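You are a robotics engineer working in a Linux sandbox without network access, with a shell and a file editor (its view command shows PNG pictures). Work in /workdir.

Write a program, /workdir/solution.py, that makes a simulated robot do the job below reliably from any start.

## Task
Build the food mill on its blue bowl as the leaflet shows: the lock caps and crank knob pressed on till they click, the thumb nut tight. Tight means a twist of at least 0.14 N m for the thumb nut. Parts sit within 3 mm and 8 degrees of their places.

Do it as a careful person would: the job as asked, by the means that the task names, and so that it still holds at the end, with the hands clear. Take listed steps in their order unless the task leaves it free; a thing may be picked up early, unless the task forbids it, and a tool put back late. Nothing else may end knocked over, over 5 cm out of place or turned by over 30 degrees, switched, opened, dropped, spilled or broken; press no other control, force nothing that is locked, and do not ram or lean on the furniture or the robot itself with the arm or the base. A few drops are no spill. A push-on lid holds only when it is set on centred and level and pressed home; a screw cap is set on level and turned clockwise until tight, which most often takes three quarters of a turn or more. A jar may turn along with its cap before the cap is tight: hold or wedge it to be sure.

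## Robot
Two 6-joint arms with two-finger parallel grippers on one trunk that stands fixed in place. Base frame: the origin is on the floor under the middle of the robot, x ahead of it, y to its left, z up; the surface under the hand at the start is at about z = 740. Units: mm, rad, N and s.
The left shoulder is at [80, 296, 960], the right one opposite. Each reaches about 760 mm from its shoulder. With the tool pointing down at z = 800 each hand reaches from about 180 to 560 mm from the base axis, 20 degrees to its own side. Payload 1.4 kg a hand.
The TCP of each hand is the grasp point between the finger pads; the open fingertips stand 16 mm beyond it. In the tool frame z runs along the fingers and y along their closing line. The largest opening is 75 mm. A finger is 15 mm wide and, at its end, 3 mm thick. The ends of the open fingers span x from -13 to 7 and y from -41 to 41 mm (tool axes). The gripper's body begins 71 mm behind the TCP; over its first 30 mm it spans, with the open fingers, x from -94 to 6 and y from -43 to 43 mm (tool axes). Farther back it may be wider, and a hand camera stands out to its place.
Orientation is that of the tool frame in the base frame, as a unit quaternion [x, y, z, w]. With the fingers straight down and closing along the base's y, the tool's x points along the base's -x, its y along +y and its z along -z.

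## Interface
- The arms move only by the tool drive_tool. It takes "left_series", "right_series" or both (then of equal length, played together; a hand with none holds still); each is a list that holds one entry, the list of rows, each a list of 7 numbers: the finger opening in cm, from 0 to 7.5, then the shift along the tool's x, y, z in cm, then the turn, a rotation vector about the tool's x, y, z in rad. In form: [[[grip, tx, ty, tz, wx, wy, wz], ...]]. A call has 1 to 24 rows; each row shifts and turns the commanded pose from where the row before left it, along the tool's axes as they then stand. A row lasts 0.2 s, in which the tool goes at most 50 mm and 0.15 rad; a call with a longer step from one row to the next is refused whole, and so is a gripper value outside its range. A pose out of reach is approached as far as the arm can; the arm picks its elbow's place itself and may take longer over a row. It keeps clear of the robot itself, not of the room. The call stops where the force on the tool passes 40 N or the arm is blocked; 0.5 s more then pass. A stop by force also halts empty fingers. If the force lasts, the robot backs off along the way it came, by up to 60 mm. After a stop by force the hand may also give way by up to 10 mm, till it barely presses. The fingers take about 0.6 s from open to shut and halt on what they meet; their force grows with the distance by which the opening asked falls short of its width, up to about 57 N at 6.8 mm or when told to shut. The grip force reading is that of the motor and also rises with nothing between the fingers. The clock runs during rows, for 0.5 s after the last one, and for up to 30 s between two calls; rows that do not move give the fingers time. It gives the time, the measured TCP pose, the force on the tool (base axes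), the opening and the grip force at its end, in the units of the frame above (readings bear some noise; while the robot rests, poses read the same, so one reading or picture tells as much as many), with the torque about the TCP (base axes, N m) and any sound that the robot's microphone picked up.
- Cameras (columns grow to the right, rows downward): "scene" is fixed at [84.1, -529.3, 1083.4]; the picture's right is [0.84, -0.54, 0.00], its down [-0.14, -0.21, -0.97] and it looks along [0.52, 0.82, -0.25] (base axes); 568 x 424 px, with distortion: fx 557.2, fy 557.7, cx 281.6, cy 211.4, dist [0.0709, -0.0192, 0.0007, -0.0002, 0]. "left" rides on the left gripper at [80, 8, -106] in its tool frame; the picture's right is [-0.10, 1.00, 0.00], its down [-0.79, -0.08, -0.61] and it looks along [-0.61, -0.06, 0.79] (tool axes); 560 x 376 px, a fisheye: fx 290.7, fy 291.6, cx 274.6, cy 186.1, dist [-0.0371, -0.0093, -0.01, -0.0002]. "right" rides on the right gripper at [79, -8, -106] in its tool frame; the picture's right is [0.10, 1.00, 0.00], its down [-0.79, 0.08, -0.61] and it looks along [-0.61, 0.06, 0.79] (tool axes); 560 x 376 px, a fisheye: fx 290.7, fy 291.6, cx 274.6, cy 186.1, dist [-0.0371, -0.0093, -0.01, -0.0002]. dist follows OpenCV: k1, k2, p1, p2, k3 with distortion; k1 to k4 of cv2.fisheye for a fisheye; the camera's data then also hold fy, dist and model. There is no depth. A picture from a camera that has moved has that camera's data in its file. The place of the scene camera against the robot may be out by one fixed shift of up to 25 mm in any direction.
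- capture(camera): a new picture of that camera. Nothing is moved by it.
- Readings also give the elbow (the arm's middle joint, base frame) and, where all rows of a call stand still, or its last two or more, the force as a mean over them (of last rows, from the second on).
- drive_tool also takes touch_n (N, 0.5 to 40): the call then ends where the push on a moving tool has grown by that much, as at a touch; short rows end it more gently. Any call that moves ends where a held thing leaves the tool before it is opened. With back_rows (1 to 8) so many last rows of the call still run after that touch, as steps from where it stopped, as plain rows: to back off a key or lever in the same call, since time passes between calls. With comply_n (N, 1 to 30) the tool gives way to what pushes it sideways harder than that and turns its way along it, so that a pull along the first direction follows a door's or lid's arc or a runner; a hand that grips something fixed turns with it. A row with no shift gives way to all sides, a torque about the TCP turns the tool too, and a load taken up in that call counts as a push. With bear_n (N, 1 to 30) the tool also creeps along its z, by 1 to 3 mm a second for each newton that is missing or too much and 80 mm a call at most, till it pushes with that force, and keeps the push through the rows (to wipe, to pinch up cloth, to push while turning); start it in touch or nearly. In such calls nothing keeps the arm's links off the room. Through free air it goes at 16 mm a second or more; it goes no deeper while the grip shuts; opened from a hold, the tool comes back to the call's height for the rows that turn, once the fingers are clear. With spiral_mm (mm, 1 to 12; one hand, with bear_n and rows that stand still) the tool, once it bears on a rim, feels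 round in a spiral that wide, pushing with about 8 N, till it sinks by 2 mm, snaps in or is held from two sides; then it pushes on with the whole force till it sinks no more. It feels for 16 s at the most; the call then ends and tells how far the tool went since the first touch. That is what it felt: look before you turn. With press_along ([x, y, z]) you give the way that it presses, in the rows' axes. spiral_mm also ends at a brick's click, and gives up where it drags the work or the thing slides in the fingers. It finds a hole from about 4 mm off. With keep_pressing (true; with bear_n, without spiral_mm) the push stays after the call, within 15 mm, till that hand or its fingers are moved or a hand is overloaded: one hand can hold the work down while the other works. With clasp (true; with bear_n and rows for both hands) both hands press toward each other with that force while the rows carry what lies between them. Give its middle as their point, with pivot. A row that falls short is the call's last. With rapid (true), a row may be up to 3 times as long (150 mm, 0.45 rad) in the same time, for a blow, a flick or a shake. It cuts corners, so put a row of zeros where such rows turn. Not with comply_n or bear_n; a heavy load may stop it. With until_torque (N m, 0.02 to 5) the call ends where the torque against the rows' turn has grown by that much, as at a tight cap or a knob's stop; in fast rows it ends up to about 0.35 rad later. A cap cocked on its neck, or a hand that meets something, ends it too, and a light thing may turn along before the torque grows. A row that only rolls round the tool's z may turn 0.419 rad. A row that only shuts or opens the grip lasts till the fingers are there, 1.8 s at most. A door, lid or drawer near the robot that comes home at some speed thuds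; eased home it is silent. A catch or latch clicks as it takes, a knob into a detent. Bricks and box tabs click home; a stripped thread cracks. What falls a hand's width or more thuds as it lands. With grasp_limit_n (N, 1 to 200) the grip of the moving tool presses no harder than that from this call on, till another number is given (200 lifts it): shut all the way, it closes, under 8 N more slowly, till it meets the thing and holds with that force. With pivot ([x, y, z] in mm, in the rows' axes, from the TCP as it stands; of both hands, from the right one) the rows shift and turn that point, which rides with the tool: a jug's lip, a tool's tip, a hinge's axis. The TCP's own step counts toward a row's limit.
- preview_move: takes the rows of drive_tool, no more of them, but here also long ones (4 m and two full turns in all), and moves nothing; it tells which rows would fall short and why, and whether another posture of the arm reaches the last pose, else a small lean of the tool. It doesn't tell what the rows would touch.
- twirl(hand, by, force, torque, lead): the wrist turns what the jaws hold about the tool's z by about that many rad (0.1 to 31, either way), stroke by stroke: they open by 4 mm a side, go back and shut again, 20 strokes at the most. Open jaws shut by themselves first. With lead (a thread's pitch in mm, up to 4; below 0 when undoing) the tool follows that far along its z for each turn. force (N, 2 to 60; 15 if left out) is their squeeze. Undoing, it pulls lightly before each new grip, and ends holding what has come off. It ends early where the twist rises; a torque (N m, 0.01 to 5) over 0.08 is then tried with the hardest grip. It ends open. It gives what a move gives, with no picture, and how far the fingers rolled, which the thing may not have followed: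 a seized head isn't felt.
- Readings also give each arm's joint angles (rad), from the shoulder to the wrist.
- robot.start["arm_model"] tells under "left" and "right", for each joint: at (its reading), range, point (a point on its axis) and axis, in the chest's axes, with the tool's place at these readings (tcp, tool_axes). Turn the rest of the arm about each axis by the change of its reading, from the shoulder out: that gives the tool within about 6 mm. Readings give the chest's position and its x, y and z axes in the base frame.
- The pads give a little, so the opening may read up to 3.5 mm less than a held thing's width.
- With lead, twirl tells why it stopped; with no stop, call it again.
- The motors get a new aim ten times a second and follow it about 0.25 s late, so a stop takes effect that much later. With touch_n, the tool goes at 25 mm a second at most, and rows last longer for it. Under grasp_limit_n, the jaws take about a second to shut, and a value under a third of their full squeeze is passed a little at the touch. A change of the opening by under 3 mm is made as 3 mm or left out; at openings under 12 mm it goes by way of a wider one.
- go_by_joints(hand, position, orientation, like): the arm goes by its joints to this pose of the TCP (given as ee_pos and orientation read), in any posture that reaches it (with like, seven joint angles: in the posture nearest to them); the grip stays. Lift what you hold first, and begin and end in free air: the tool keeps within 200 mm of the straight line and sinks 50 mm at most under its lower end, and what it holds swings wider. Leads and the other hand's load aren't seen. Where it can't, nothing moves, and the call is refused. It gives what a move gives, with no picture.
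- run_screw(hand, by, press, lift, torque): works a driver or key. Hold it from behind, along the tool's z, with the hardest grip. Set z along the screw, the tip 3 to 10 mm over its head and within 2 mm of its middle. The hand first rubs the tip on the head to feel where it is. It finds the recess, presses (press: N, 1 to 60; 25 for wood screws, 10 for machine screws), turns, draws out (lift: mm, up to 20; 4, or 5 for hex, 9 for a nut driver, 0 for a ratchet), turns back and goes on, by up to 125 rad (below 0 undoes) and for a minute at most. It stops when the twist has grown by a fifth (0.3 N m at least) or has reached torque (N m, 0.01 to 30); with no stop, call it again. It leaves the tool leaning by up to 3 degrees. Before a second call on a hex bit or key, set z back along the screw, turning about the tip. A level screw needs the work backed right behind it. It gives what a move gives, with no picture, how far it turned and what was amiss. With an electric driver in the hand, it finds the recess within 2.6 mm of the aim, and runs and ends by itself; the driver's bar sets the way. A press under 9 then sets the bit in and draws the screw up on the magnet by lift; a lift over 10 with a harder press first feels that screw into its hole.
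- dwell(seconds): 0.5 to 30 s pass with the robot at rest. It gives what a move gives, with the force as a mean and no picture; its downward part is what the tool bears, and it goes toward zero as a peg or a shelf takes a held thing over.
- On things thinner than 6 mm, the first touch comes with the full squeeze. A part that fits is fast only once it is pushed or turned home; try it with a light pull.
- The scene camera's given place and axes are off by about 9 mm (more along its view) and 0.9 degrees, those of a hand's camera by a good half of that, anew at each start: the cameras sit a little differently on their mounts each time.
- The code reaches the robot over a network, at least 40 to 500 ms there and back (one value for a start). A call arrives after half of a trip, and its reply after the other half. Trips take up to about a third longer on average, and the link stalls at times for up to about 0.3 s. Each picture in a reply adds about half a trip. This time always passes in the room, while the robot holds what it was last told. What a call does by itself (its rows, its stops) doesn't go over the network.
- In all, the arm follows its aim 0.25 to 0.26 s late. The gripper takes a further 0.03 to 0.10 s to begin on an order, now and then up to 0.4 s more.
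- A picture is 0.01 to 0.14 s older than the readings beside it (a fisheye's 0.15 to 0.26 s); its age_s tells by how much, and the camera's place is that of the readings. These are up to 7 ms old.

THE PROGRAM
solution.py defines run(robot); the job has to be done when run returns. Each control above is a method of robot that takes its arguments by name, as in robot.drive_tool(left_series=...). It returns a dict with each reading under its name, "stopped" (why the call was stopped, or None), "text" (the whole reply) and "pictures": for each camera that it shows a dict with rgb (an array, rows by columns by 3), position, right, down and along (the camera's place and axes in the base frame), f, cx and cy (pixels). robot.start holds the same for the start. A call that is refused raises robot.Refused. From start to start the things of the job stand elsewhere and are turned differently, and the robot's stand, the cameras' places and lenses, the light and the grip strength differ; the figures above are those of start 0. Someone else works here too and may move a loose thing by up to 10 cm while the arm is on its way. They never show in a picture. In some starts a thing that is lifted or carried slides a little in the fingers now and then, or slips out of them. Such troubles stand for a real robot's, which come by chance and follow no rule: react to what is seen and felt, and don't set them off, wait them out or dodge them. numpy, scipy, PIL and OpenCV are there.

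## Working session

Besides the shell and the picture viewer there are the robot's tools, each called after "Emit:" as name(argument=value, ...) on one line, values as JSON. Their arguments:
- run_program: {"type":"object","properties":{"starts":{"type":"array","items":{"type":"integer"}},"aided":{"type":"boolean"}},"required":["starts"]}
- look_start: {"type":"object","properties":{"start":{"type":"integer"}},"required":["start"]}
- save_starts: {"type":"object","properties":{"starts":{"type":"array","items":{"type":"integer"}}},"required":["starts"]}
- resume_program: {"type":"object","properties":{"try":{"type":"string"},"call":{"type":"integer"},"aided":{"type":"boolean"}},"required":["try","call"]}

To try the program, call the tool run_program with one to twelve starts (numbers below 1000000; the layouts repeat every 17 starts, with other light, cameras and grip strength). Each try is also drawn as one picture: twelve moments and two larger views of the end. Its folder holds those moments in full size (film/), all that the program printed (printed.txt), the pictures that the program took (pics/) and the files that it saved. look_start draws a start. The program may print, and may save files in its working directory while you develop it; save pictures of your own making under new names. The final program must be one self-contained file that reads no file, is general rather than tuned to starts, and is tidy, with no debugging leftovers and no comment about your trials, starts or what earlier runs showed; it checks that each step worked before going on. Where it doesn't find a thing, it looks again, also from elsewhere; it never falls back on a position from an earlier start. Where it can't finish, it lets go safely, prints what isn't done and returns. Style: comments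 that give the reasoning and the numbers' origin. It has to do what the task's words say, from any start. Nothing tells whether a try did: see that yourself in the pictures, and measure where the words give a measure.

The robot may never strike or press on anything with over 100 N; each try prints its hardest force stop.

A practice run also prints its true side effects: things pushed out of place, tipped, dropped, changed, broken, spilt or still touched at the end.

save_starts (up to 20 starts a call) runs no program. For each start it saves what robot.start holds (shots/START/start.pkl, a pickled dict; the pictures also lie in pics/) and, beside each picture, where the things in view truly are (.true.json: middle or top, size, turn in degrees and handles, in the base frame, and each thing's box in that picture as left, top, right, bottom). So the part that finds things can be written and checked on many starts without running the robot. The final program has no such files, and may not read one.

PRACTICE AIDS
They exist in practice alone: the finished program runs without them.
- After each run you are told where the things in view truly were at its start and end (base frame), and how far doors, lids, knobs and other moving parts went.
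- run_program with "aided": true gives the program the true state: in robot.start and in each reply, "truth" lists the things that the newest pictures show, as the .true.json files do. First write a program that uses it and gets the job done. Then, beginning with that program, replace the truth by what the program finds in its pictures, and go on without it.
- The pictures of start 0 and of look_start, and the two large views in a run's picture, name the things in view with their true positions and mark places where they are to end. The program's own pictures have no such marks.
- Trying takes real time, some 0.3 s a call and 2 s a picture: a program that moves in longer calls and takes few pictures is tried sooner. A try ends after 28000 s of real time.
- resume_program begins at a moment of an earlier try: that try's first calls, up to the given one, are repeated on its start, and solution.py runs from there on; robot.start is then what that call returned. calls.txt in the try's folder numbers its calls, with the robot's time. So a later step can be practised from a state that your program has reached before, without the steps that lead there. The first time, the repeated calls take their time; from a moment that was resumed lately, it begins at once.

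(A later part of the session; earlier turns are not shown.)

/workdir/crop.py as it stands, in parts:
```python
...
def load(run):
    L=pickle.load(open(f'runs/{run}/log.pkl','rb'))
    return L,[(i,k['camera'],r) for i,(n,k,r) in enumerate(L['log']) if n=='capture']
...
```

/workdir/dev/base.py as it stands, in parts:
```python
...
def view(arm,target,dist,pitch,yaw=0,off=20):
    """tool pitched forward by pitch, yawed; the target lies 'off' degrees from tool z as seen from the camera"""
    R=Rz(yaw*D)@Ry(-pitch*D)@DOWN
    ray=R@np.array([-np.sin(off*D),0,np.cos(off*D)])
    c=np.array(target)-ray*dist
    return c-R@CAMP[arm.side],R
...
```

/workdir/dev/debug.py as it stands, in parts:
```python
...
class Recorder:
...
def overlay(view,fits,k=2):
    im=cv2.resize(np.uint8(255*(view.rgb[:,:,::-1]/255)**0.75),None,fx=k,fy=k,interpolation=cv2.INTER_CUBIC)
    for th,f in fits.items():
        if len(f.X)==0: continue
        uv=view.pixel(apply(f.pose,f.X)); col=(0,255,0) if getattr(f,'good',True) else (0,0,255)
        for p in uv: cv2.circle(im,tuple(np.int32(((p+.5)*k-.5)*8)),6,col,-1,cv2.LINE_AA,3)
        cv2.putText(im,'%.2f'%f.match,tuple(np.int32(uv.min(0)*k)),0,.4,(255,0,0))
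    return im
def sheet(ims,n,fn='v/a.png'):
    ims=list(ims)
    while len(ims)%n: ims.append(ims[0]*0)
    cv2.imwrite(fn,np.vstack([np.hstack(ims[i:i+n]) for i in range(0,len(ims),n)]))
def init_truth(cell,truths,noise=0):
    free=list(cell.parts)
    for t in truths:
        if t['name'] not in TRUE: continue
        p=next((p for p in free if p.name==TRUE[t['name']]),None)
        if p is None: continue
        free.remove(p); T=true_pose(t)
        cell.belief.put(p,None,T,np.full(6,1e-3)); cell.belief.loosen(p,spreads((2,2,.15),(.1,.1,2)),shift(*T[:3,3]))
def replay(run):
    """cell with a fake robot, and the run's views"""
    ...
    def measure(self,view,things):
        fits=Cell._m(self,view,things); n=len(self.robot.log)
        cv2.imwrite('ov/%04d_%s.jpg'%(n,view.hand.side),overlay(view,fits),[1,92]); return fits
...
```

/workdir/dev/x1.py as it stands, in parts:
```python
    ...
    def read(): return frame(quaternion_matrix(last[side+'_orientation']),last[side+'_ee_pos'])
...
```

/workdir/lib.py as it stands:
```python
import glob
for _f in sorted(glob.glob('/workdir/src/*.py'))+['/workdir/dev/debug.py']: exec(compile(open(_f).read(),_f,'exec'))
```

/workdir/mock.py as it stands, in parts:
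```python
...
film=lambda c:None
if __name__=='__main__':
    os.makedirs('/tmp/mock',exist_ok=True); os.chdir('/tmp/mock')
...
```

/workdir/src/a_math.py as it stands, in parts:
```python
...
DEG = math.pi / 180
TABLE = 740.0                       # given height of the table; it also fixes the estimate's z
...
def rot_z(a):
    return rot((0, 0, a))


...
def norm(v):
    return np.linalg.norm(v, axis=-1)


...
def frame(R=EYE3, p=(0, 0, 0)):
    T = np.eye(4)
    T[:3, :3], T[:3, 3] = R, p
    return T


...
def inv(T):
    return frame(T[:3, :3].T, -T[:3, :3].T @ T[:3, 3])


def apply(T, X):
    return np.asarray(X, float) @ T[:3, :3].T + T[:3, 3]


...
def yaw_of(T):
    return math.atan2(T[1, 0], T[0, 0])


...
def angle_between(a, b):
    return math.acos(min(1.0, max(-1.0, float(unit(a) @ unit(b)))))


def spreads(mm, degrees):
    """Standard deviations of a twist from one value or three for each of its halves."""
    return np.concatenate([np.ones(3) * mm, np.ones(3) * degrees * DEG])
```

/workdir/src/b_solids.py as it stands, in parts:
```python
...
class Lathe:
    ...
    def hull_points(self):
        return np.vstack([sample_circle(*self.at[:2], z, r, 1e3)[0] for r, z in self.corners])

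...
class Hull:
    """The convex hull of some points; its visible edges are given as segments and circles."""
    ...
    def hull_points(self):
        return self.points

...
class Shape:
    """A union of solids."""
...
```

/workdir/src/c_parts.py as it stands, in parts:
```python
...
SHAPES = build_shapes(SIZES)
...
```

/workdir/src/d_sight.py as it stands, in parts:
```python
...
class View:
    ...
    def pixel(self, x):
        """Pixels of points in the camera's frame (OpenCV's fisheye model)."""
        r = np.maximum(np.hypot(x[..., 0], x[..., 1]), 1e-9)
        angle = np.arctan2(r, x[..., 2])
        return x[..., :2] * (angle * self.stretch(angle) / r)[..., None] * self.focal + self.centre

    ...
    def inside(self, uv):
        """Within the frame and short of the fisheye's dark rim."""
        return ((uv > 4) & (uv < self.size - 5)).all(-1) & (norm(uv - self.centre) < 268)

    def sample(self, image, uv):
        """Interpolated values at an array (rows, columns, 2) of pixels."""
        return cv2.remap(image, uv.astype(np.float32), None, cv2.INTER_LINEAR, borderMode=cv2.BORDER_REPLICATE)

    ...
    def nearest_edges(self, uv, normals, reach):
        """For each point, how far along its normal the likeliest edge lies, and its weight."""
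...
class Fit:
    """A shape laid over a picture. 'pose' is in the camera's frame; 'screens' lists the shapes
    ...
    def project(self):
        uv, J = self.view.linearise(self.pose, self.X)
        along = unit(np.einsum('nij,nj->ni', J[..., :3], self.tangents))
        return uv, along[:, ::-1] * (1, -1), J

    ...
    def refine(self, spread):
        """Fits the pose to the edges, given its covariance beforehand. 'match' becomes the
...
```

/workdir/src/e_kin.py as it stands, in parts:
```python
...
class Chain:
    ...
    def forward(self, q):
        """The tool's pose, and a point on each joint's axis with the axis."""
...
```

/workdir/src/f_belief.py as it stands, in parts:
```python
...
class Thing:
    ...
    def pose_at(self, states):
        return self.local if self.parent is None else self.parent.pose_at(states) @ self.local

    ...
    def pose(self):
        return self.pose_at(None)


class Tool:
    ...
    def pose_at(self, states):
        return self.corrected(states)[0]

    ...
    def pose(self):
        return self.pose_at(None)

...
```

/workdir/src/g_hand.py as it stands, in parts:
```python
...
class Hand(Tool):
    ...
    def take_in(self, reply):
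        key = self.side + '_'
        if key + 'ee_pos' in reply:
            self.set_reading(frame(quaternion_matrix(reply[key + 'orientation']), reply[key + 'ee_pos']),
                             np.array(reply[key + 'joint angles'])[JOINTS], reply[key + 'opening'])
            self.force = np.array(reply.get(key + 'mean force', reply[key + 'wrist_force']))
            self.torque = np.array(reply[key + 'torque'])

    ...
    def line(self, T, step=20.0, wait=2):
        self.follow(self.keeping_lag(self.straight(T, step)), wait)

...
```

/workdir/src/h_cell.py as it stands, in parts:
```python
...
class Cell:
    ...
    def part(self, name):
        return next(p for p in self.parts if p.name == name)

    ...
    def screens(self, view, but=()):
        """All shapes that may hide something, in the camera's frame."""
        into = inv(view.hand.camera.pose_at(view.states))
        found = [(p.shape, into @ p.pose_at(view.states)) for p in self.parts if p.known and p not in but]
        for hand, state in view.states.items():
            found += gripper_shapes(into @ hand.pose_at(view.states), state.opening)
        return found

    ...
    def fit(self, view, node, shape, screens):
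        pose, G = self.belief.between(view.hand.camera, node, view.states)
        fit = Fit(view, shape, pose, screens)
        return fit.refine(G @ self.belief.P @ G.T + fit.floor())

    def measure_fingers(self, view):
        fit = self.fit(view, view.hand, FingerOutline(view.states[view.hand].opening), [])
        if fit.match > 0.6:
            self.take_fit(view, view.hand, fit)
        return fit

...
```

View /workdir/v/a.png

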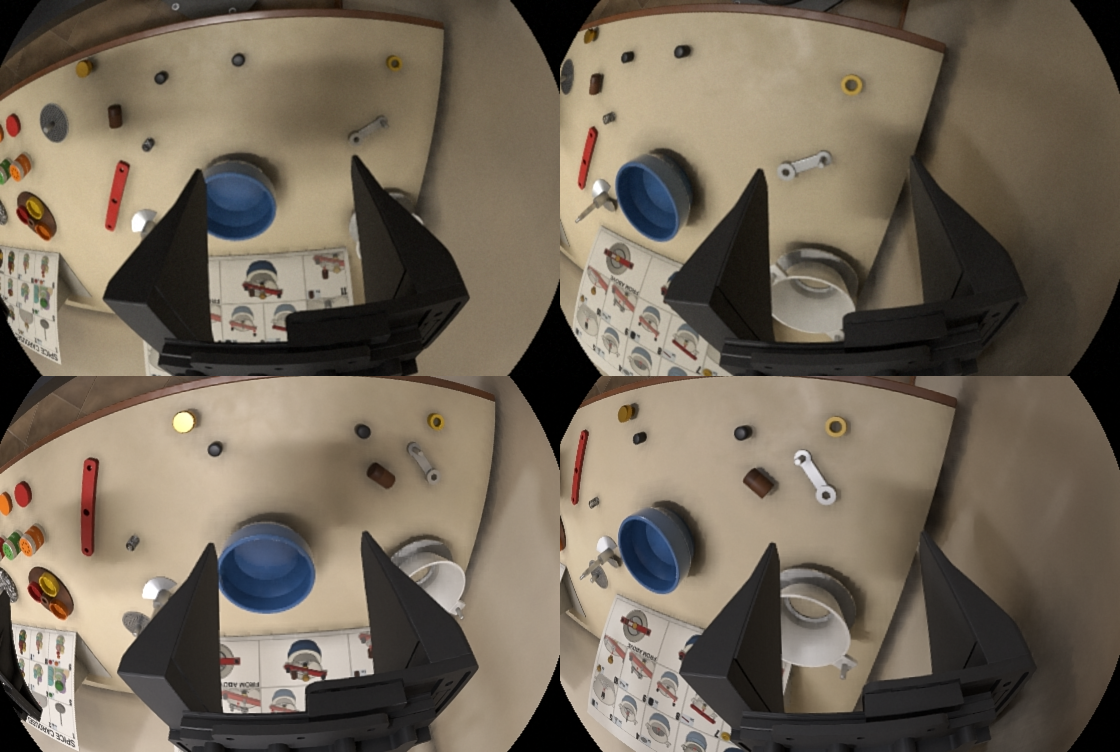

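View /workdir/v/b.png

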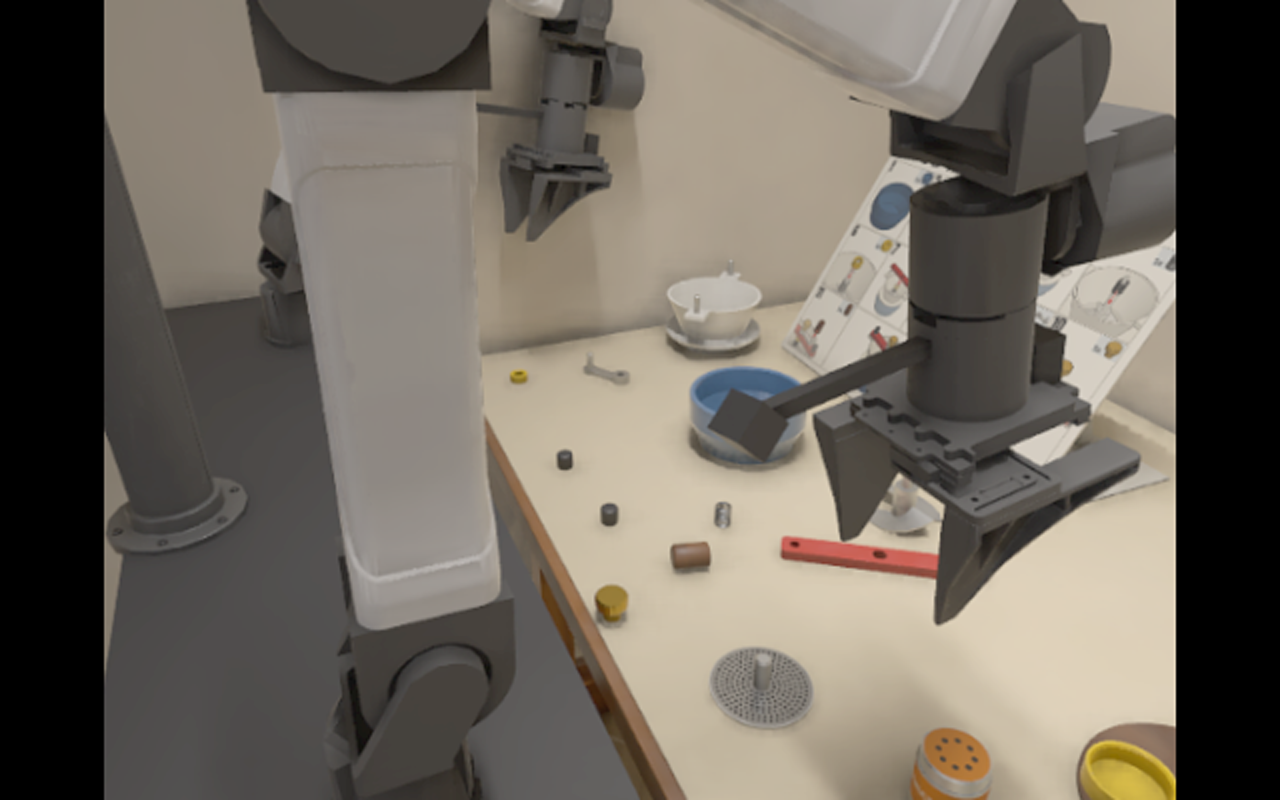

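```bash
cd /workdir && cat > t22.py <<'E'
from lib import *
def calibrated(run):
    cell,V,T=replay(run); init_truth(cell,T)
    for v in V:
        cell.measure_fingers(v); eye=v.hand.camera.pose_at(v.states)
        th=[p for p in cell.parts if p.known and angle_between(p.pose[:3,3]-eye[:3,3],eye[:3,2])<50*DEG and norm(p.pose[:3,3]-eye[:3,3])<420]
        th.sort(key=lambda p:-p.shape.radius/norm(p.pose[:3,3]-eye[:3,3])); cell.measure(v,th)
    return cell,V,T
def ortho(v,x0=180,x1=760,y0=-420,y1=660,k=1.0):
    xs,ys=np.arange(x1,x0,-k),np.arange(y1,y0,-k)
    X=np.stack([*np.meshgrid(xs,ys,indexing='ij'),np.full((len(xs),len(ys)),TABLE)],-1)
    uv=v.pixel(apply(inv(v.hand.camera.pose_at(v.states)),X))
    return v.sample(v.rgb,uv)*v.inside(uv)[...,None]
if __name__=='__main__':
    ims=[]
    for run in ('023_start17','024_start26','024_start28'):
        cell,V,T=calibrated(run)
        for v in V[:2]:
            im=np.ascontiguousarray(ortho(v,y0=100)[:,:,::-1])
            for y in range(150,660,50): cv2.line(im,(660-y,0),(660-y,12),(0,0,255)); cv2.putText(im,str(y),(660-y-12,24),0,.4,(0,0,255))
            for x in range(200,760,50): cv2.putText(im,'-'+str(x),(0,760-x+3),0,.4,(0,0,255))
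            ims.append(im)
    sheet([ims[i] for i in (0,2,4,1,3,5)],3)
E
python t22.py
python - <<'E'
import sys; sys.path.insert(0,'/workdir')
from lib import *
for run in('024_start32','024_start27'):
    L=pickle.load(open(f'/workdir/runs/{run}/log.pkl','rb'))
    class R: start=L['start']
    cell=Cell(R)
    for i in (1,3):
        cell.left.take_in(L['log'][i][2]); T,p,ax=cell.left.chain.forward(cell.left.state.q); print(run,i,'q',cell.left.state.q/DEG,'\n',p,T[:3,3],L['log'][i][2]['left_elbow'])
print(cell.left.chain.limits/DEG)
E
```

```text
024_start32 1 q [-15.08  15.07 100.36  71.64  84.    -0.24] 
 [[  60.1   300.1   919.  ]
 [  79.43  305.22  959.9 ]
 [ 145.72  323.15 1214.82]
 [ 384.19  387.48 1163.89]
 [ 413.22  395.31 1085.55]
 [ 372.19  380.38 1055.62]] [318.1 351.8 931.7] [146.0, 323.0, 1214.7]
024_start32 3 q [-15.16  16.54  99.4   71.86  88.51   1.45] 
 [[  60.1   300.1   919.  ]
 [  79.42  305.25  959.9 ]
 [ 151.98  324.98 1212.98]
 [ 389.9   389.51 1159.84]
 [ 417.94  397.12 1081.11]
 [ 375.82  384.7  1051.56]] [317.8 364.3 927.8] [152.0, 324.9, 1212.9]
024_start27 1 q [-14.86  15.67  99.7   70.62  83.66  -1.26] 
 [[  60.    299.9   919.2 ]
 [  79.28  305.    960.1 ]
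 [ 148.25  323.24 1214.32]
 [ 387.07  386.75 1163.53]
 [ 417.54  394.83 1085.77]
 [ 377.01  380.04 1055.04]] [325.  352.2 930. ] [148.0, 323.0, 1214.0]
024_start27 3 q [-13.68  19.77  94.96  71.17  89.85   1.03] 
 [[  60.    299.9   919.2 ]
 [  79.38  304.6   960.1 ]
 [ 166.19  325.68 1208.58]
 [ 406.8   384.4  1160.55]
 [ 437.55  391.89 1082.85]
 [ 395.86  381.63 1051.83]] [340.5 366.9 926. ] [166.0, 326.1, 1208.1]
[[-148.  173.]
 [ -88.  118.]
 [   2.  175.]
 [ -88.   88.]
 [   2.  178.]
 [-118.  118.]]
```

View /workdir/v/a.png

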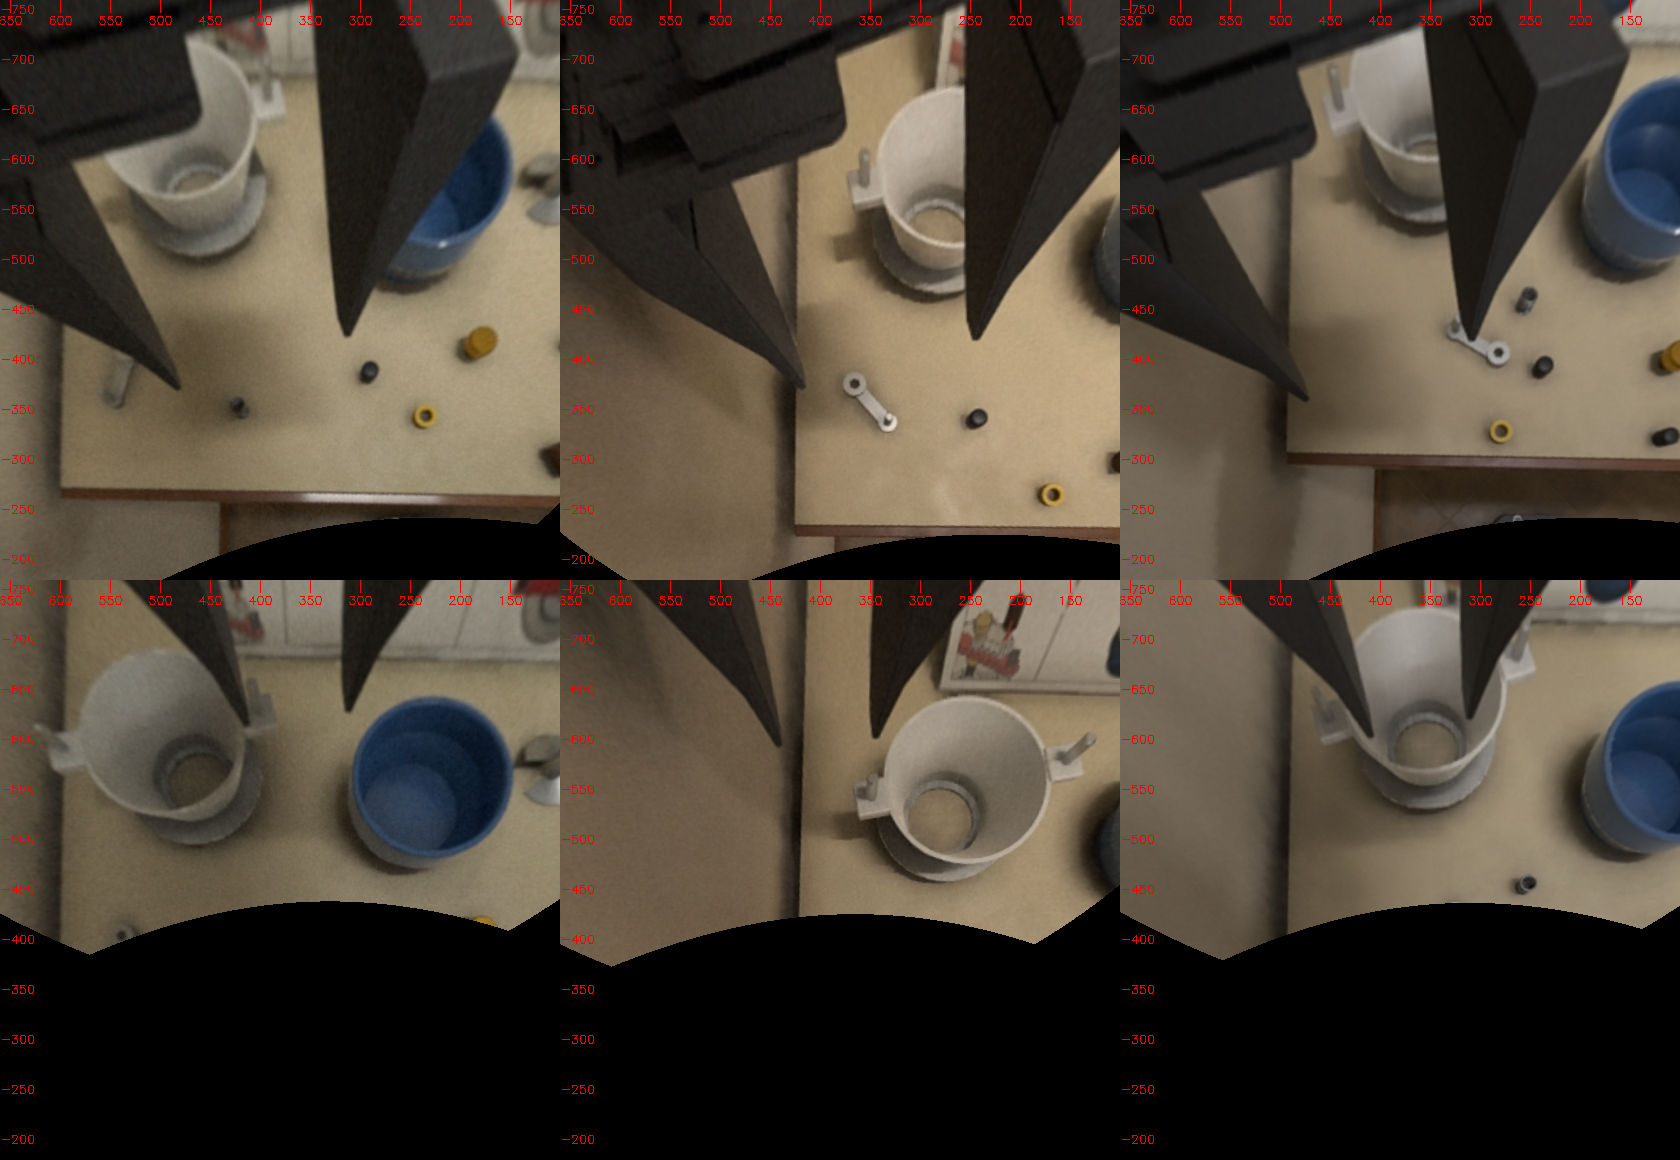

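```bash
cd /workdir && cat > t23.py <<'E'
from t22 import *
import copy
RUNS=[os.path.basename(r) for r in sorted(glob.glob('runs/023_*')+glob.glob('runs/024_*')) if r[-2:] not in('27','32')]
def table_colour(view):
    L=np.log(view.light+0.003)
    return np.median(L[30:170:3,100:460:3].reshape(-1,3),0)
def feats(view):
    d=0.5*(np.log(view.light+0.003)-table_colour(view))
    return np.stack([d.mean(2),d[...,0]-d[...,1],(d[...,0]+d[...,1])/2-d[...,2]],-1).astype(np.float32)
if __name__=='__main__':
    S={}; crops={}
    for run in RUNS:
        cell,V,T=calibrated(run)
        for v in V:
            F=feats(v); into=inv(v.hand.camera.pose_at(v.states))
            for p in cell.parts:
                f=cell.fit(v,p,p.shape,cell.screens(v,[p]))
                if f.seen<0.9 or f.scale>1.6: continue
                uv=v.pixel(apply(f.pose,f.X)); m=np.zeros(F.shape[:2],np.uint8)
                for s in p.shape.solids: cv2.fillConvexPoly(m,cv2.convexHull(np.int32(np.round(v.pixel(apply(f.pose,s.hull_points()))))),1)
                m=cv2.erode(m,np.ones((3,3)))
                S.setdefault(p.name,[]).append((run,f.match,np.median(F[m>0],0),F[m>0],f.scale))
                c=uv.mean(0); r=max(np.abs(uv-c).max()*1.2,12)
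                crops.setdefault(p.name,{}).setdefault(run,[]).append((f.scale,cv2.resize(cv2.getRectSubPix(v.rgb[:,:,::-1].copy(),(int(2*r),int(2*r)),tuple(c)),(84,84),interpolation=cv2.INTER_CUBIC)))
        print(run,table_colour(V[0])/2,table_colour(V[5])/2)
    pickle.dump(S,open('col.pkl','wb'))
    for n,l in S.items():
        med=np.array([x[2] for x in l]); px=np.vstack([x[3] for x in l]); m=np.array([x[1] for x in l])
        print('%-7s n%3d match'%(n,len(l)),np.percentile(m,[0,5,50,95]),'med',*[np.percentile(med[:,i],[2,50,98]) for i in range(3)],'| px',*[np.percentile(px[:,i],[10,90]) for i in range(3)])
    sheet([ (min(crops[n][r],key=lambda c:c[0])[1] if r in crops[n] else np.zeros((84,84,3),np.uint8)) for n in crops for r in RUNS],len(RUNS))
E
time python t23.py
```

```text
023_start17 [-0.67 -0.79 -1.04] [-0.51 -0.63 -0.86]
023_start18 [-0.98 -1.28 -1.62] [-0.43 -0.59 -0.84]
023_start19 [-0.84 -0.97 -1.19] [-0.34 -0.42 -0.64]
023_start20 [-1.01 -1.2  -1.45] [-0.37 -0.49 -0.72]
023_start21 [-1.07 -1.26 -1.5 ] [-0.38 -0.55 -0.81]
023_start22 [-0.71 -0.76 -0.93] [-0.29 -0.4  -0.61]
023_start23 [-0.83 -1.09 -1.36] [-0.47 -0.6  -0.84]
023_start24 [-0.61 -0.66 -0.82] [-0.48 -0.58 -0.77]
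023_start25 [-0.61 -0.79 -1.11] [-0.54 -0.68 -1.  ]
024_start26 [-0.45 -0.59 -0.84] [-0.5  -0.58 -0.81]
024_start28 [-0.9  -1.03 -1.21] [-0.5  -0.6  -0.83]
024_start29 [-0.93 -1.08 -1.31] [-0.48 -0.59 -0.84]
024_start30 [-0.75 -0.9  -1.15] [-0.42 -0.52 -0.79]
024_start31 [-0.6  -0.75 -1.03] [-0.27 -0.45 -0.74]
024_start33 [-0.71 -0.89 -1.2 ] [-0.56 -0.68 -0.98]
spring  n 46 match [0.71 0.79 0.9  0.95] med [-0.86 -0.5   0.08] [-0.22 -0.06 -0.01] [-0.19 -0.12  0.05] | px [-0.93 -0.05] [-0.11 -0.01] [-0.21  0.  ]
collar  n 42 match [0.75 0.87 0.95 1.  ] med [-0.79 -0.33  0.17] [0.04 0.1  0.16] [0.34 0.84 1.02] | px [-0.96  0.19] [0.03 0.17] [0.25 1.08]
cap     n105 match [0.8  0.84 0.92 0.96] med [-1.5  -0.96 -0.32] [-0.24 -0.04  0.02] [-0.24 -0.1   0.02] | px [-1.46 -0.44] [-0.12  0.02] [-0.26  0.05]
nut     n 47 match [0.64 0.76 0.85 0.95] med [-0.94 -0.53  0.23] [0.11 0.2  0.25] [0.9  1.03 1.1 ] | px [-0.95 -0.11] [0.13 0.25] [0.65 1.14]
knob    n 47 match [0.6  0.68 0.86 1.  ] med [-1.29 -0.84 -0.14] [0.05 0.24 0.29] [0.13 0.22 0.29] | px [-1.34 -0.41] [0.1 0.3] [0.06 0.33]
bowl    n 44 match [0.69 0.73 0.81 0.89] med [-1.16 -0.71 -0.38] [-0.5  -0.45 -0.37] [-0.83 -0.77 -0.63] | px [-1.22 -0.21] [-0.58 -0.14] [-0.9  -0.29]
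hopper  n 23 match [0.7  0.74 0.8  0.83] med [-0.14  0.14  0.36] [-0.1  -0.06 -0.03] [-0.2  -0.13  0.04] | px [-0.46  0.42] [-0.09 -0.01] [-0.19  0.05]
rotor   n 43 match [0.22 0.69 0.85 0.91] med [-0.44 -0.18  0.53] [-0.22 -0.03 -0.  ] [-0.14 -0.06  0.11] | px [-0.58  0.3 ] [-0.09  0.01] [-0.18  0.03]
disc    n 28 match [0.63 0.74 0.94 0.98] med [-0.52 -0.31  0.15] [-0.12 -0.05 -0.03] [-0.2  -0.14 -0.12] | px [-0.6  -0.12] [-0.08 -0.03] [-0.19 -0.1 ]
bridge  n 30 match [0.89 0.9  0.94 0.98] med [-0.81 -0.37  0.08] [0.62 0.87 1.01] [0.18 0.35 0.56] | px [-0.88 -0.  ] [0.4  1.02] [0.13 0.47]
crank   n 34 match [0.7  0.74 0.85 0.94] med [-0.41  0.11  0.76] [-0.13 -0.08 -0.01] [-0.25 -0.18 -0.05] | px [-0.41  0.63] [-0.12 -0.02] [-0.24 -0.04]
real	0m26.203s
user	0m38.840s
sys	0m0.316s
```

View /workdir/v/a.png

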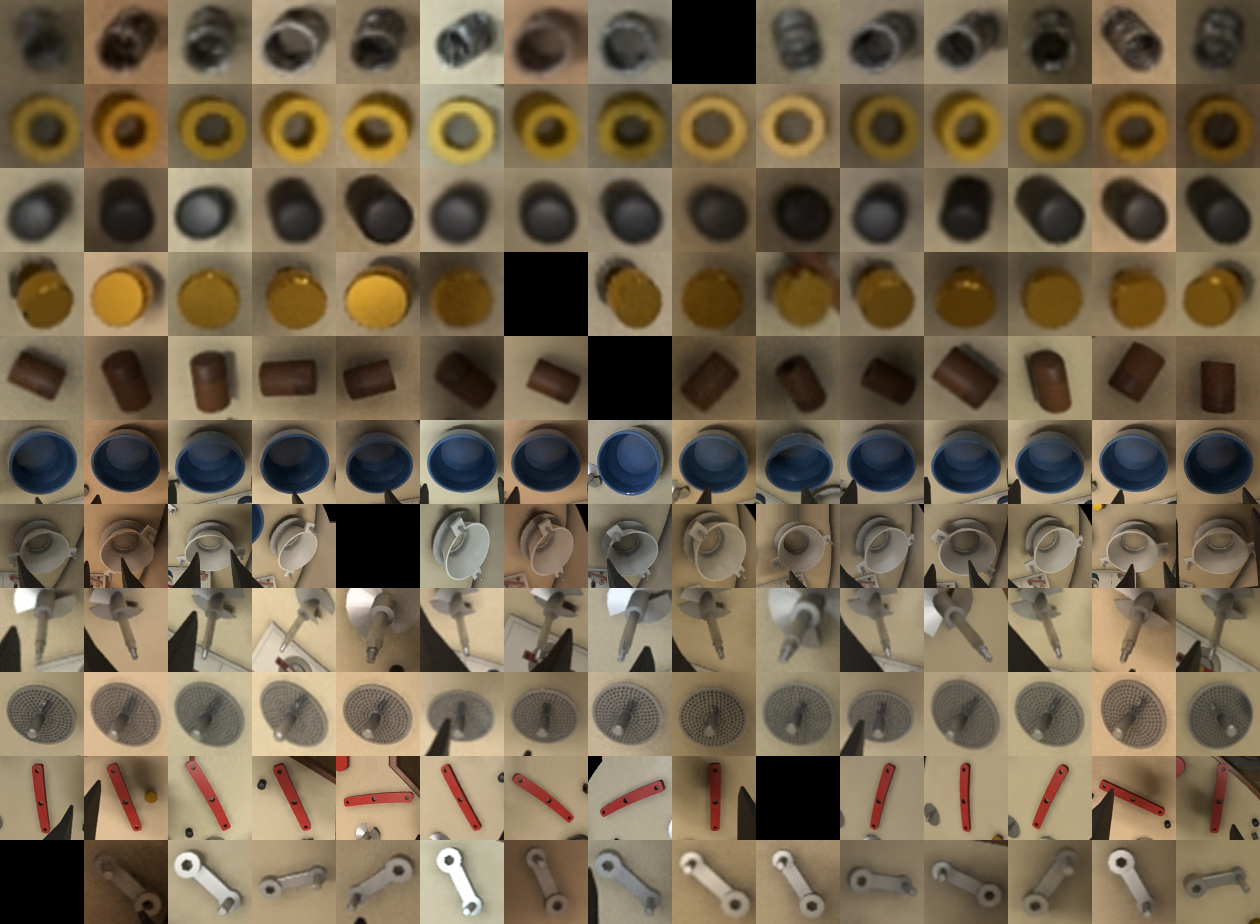

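```bash
cd /workdir && cat > t24.py <<'E'
from t23 import *
ims=[]
for run in RUNS+['005_start0','006_start0','006_start8','006_start11']:
    try: cell,V,T=calibrated(run)
    except Exception as e: print(run,e); continue
    p=cell.part('rotor'); yaw=[t['yaw'] for t in T if t['name']=='mill rotor'][0]
    for v in V:
        f=cell.fit(v,p,p.shape,cell.screens(v,[p]))
        if f.seen<0.95 or f.scale>1.12 or f.match<.7: continue
        W=v.hand.camera.pose_at(v.states)@f.pose; W=frame(rot_z(yaw*DEG),W[:3,3]); C=inv(v.hand.camera.pose_at(v.states))@W
        c=v.pixel(apply(C,(0,0,25))); r=62/f.scale; k=280/(2*int(r))
        im=cv2.resize(cv2.getRectSubPix(np.uint8(255*(v.rgb[:,:,::-1]/255)**.8),(int(r)*2,int(r)*2),tuple(c)),(280,280),interpolation=cv2.INTER_CUBIC)
        px=lambda X:tuple(np.int32((v.pixel(apply(C,X))-c)*k+140))
        cv2.line(im,px((38,0,0)),px((50,0,0)),(0,0,255)); cv2.line(im,px((0,38,0)),px((0,50,0)),(0,255,0))
        ims.append((f.scale,im))
ims.sort(key=lambda a:a[0]); sheet([i for _,i in ims[:20]],5)
E
python t24.py
```

```text
(no output)
```

View /workdir/v/a.png

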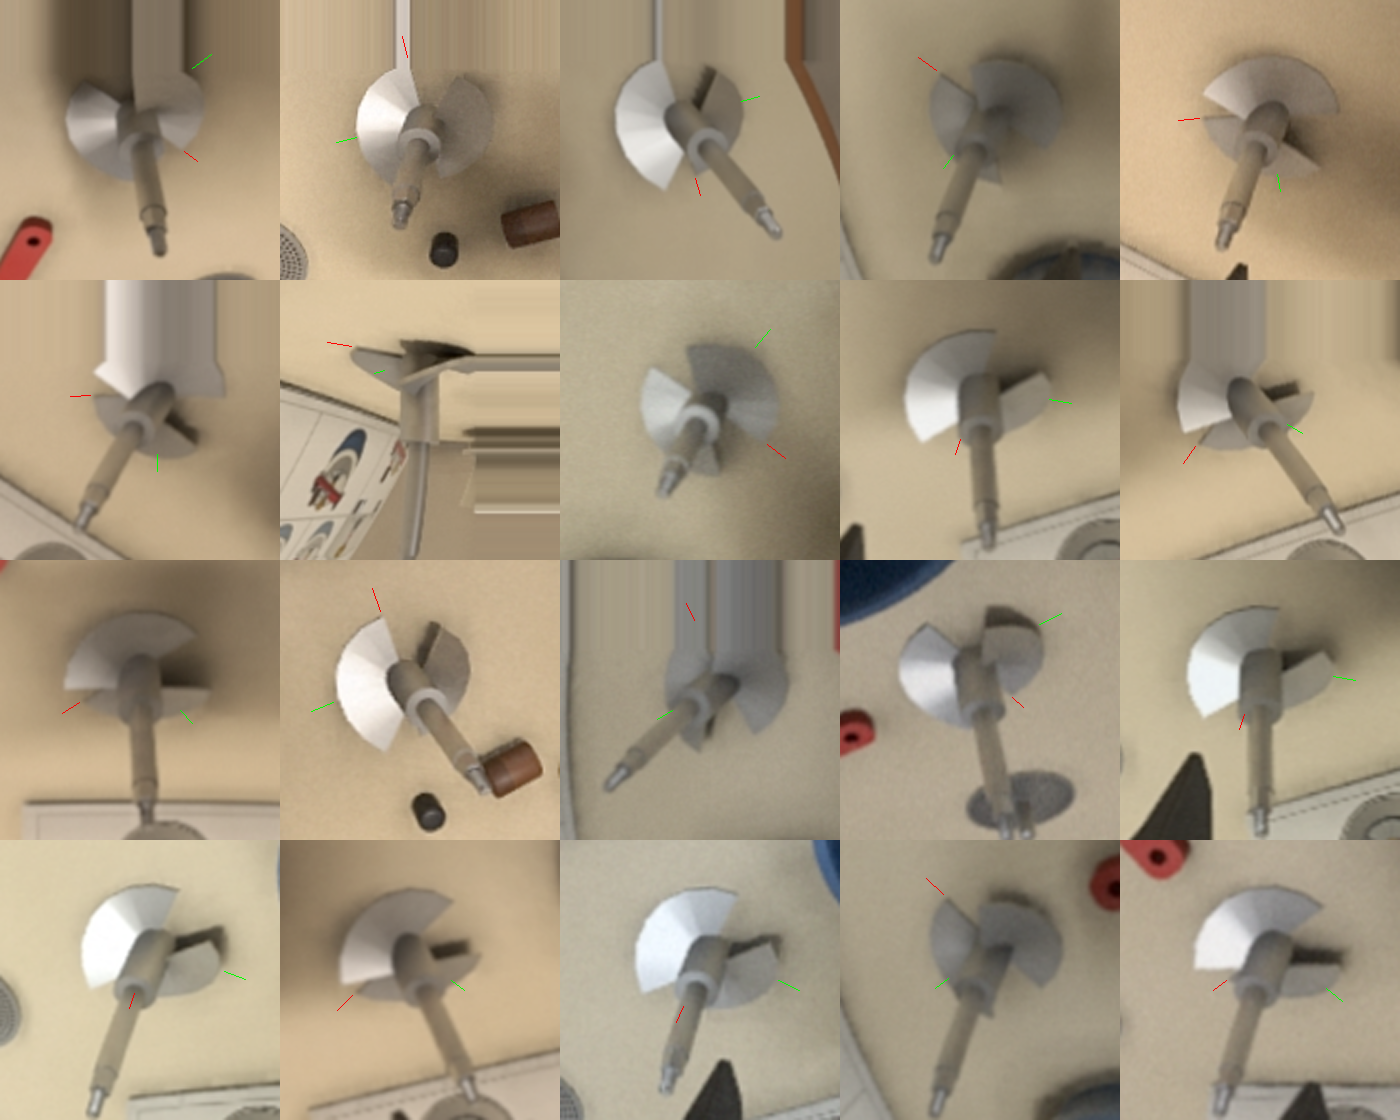

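```bash
cd /workdir && cat > t25.py <<'E'
from t23 import *
from scipy.optimize import minimize
D=[]
for run in RUNS+['005_start0','006_start0','006_start8','006_start11']:
    cell,V,T=calibrated(run)
    p=cell.part('rotor'); yaw=[t['yaw'] for t in T if t['name']=='mill rotor'][0]
    for v in V:
        sc=cell.screens(v,[p]); f=cell.fit(v,p,p.shape,sc)
        if f.seen<0.95 or f.scale>1.25 or f.match<.7: continue
        W=v.hand.camera.pose_at(v.states)@f.pose; W=frame(W[:3,:3]@rot_z(yaw*DEG-yaw_of(W)),W[:3,3]); D.append((v,inv(v.hand.camera.pose_at(v.states))@W,sc))
def blades(r,a0,a1,z0,z1,n=6):
    out=[]
    for s in (0,180):
        P=lambda i,rr,dz=0: (rr*math.cos((s+a0+(a1-a0)*i/n)*DEG),rr*math.sin((s+a0+(a1-a0)*i/n)*DEG),z0+(z1-z0)*i/n+dz)
        for i in range(n):
            lines=[(P(i,r),P(i+1,r))]+[(P(k,11),P(k,r)) for k in (i,i+1) if k in (0,n)]
            out.append(Hull([P(k,rr,dz) for k in (i,i+1) for rr in (9,r) for dz in (0,-1)],lines))
    return out
core=SHAPES['rotor'].solids
def cost(x):
    sh=Shape(*core,*blades(*x)); tot=[]
    for v,C,sc in D:
        f=Fit(v,sh,C,sc); uv,n,J=f.project(); m=norm(f.X[:,:2])>11.5
        o,w=v.nearest_edges(uv[m],n[m],3); tot.append((w/(1+(o/1.0)**2)).mean())
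    return -np.mean(tot)
x=np.array([35,0,145,3,20.]); best=cost(x); print(len(D),best)
for st in (2,1,.5,.25):
  for it in range(2):
    for i,k in enumerate((1,4,4,1.5,1.5)):
        for s in (1,-1):
            while True:
                y=x.copy(); y[i]+=s*k*st; c=cost(y)
                if c<best: x,best=y,c
                else: break
  print(st,x,best)
sh=Shape(*core,*blades(*x)); ims=[]
for v,C,sc in sorted(D,key=lambda d:norm(d[1][:3,3]))[:15]:
    f=Fit(v,sh,C,sc); f.refine(np.diag(spreads(.5,(.3,.3,2))**2)); im=overlay(v,{0:f},3); c=v.pixel(apply(C,(0,0,25)))*3
    ims.append(cv2.getRectSubPix(im,(280,280),tuple(c)))
sheet(ims,5)
E
time python t25.py
```

```text
81 -0.34310049954490673
2 [ 37. -16. 145.  -6.  14.] -0.5131291807075974
1 [ 36.   12.  141.   -6.   15.5] -0.6517910780758366
0.5 [ 35.5   10.   141.    -5.25  16.25] -0.6575250580080431
0.25 [ 35.75  13.   142.    -5.25  15.88] -0.6702894763270627
real	1m4.485s
user	1m19.442s
sys	0m1.055s
```

View /workdir/v/a.png

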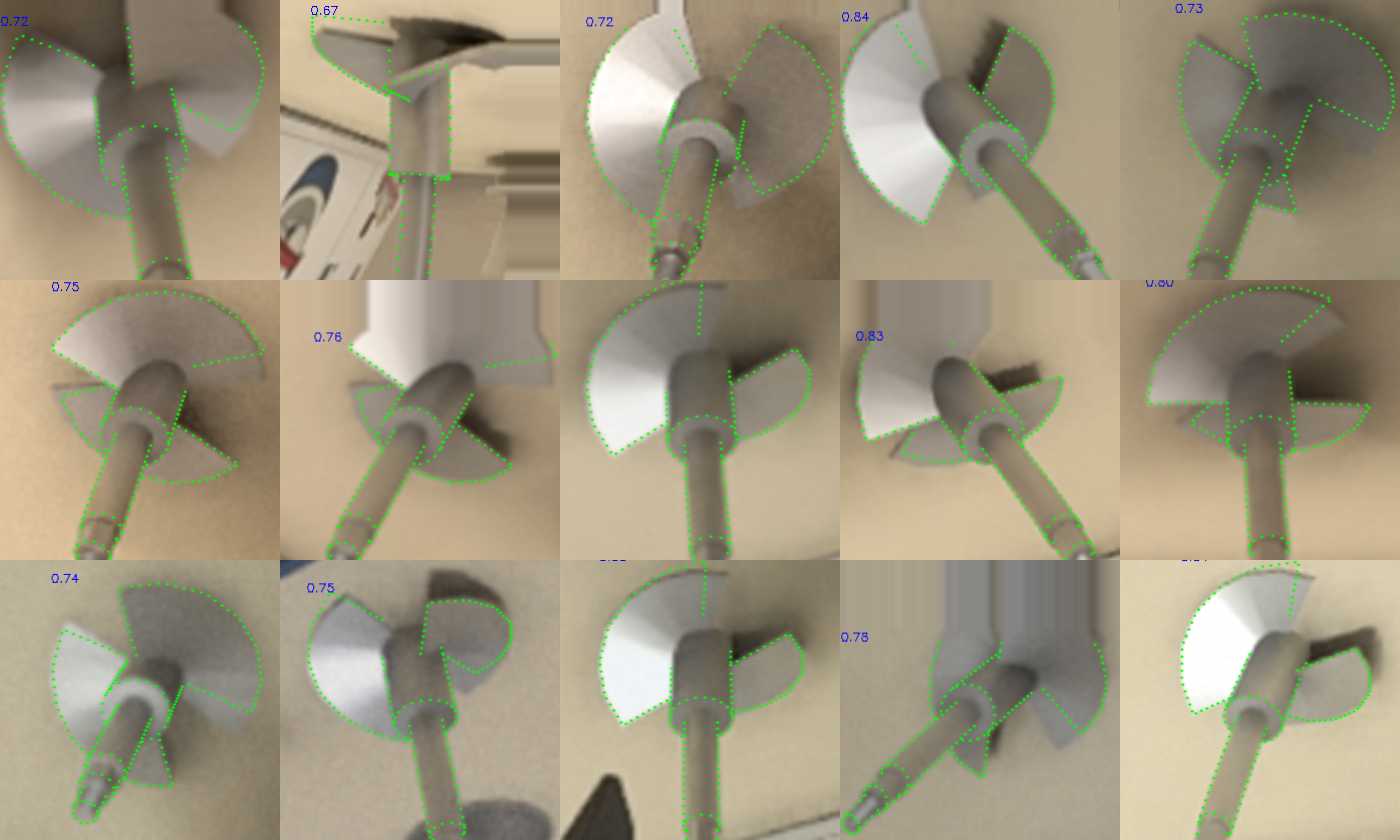

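```bash
cd /workdir && python - <<'E'
s=open('t25.py').read()
s=s.replace("def blades(r,a0,a1,z0,z1,n=6):","def blades(r,a0,a1,z0,z1,zm,n=6):").replace("z0+(z1-z0)*i/n+dz","z0+(z1-z0)*i/n+4*zm*(i/n)*(1-i/n)+dz")
s=s.replace("x=np.array([35,0,145,3,20.])","x=np.array([35.5,0,142,1,16.,-3])").replace("(1,4,4,1.5,1.5)","(.7,3,3,1,1.5,1.5)").replace("for st in (2,1,.5,.25)","for st in (1,.5,.25)").replace("sh=Shape(*core,*blades(*x)); tot=[]","sh=Shape(*core,*blades(*x)); tot=[]\n    if x[3]<0: return 0")
open('t25.py','w').write(s)
E
python t25.py; python - <<'E'
import cv2
a=cv2.imread('/workdir/v/a.png'); cv2.imwrite('/workdir/v/a.png',a[:560])
E
```

```text
81 -0.7239885754781265
1 [ 36.2   0.  142.    0.   16.   -4.5] -0.7536706563608179
0.5 [ 36.2  -1.5 142.    0.   16.   -4.5] -0.771012035895816
0.25 [ 36.2   -2.25 141.25   0.    16.38  -4.88] -0.7776686281127229
```

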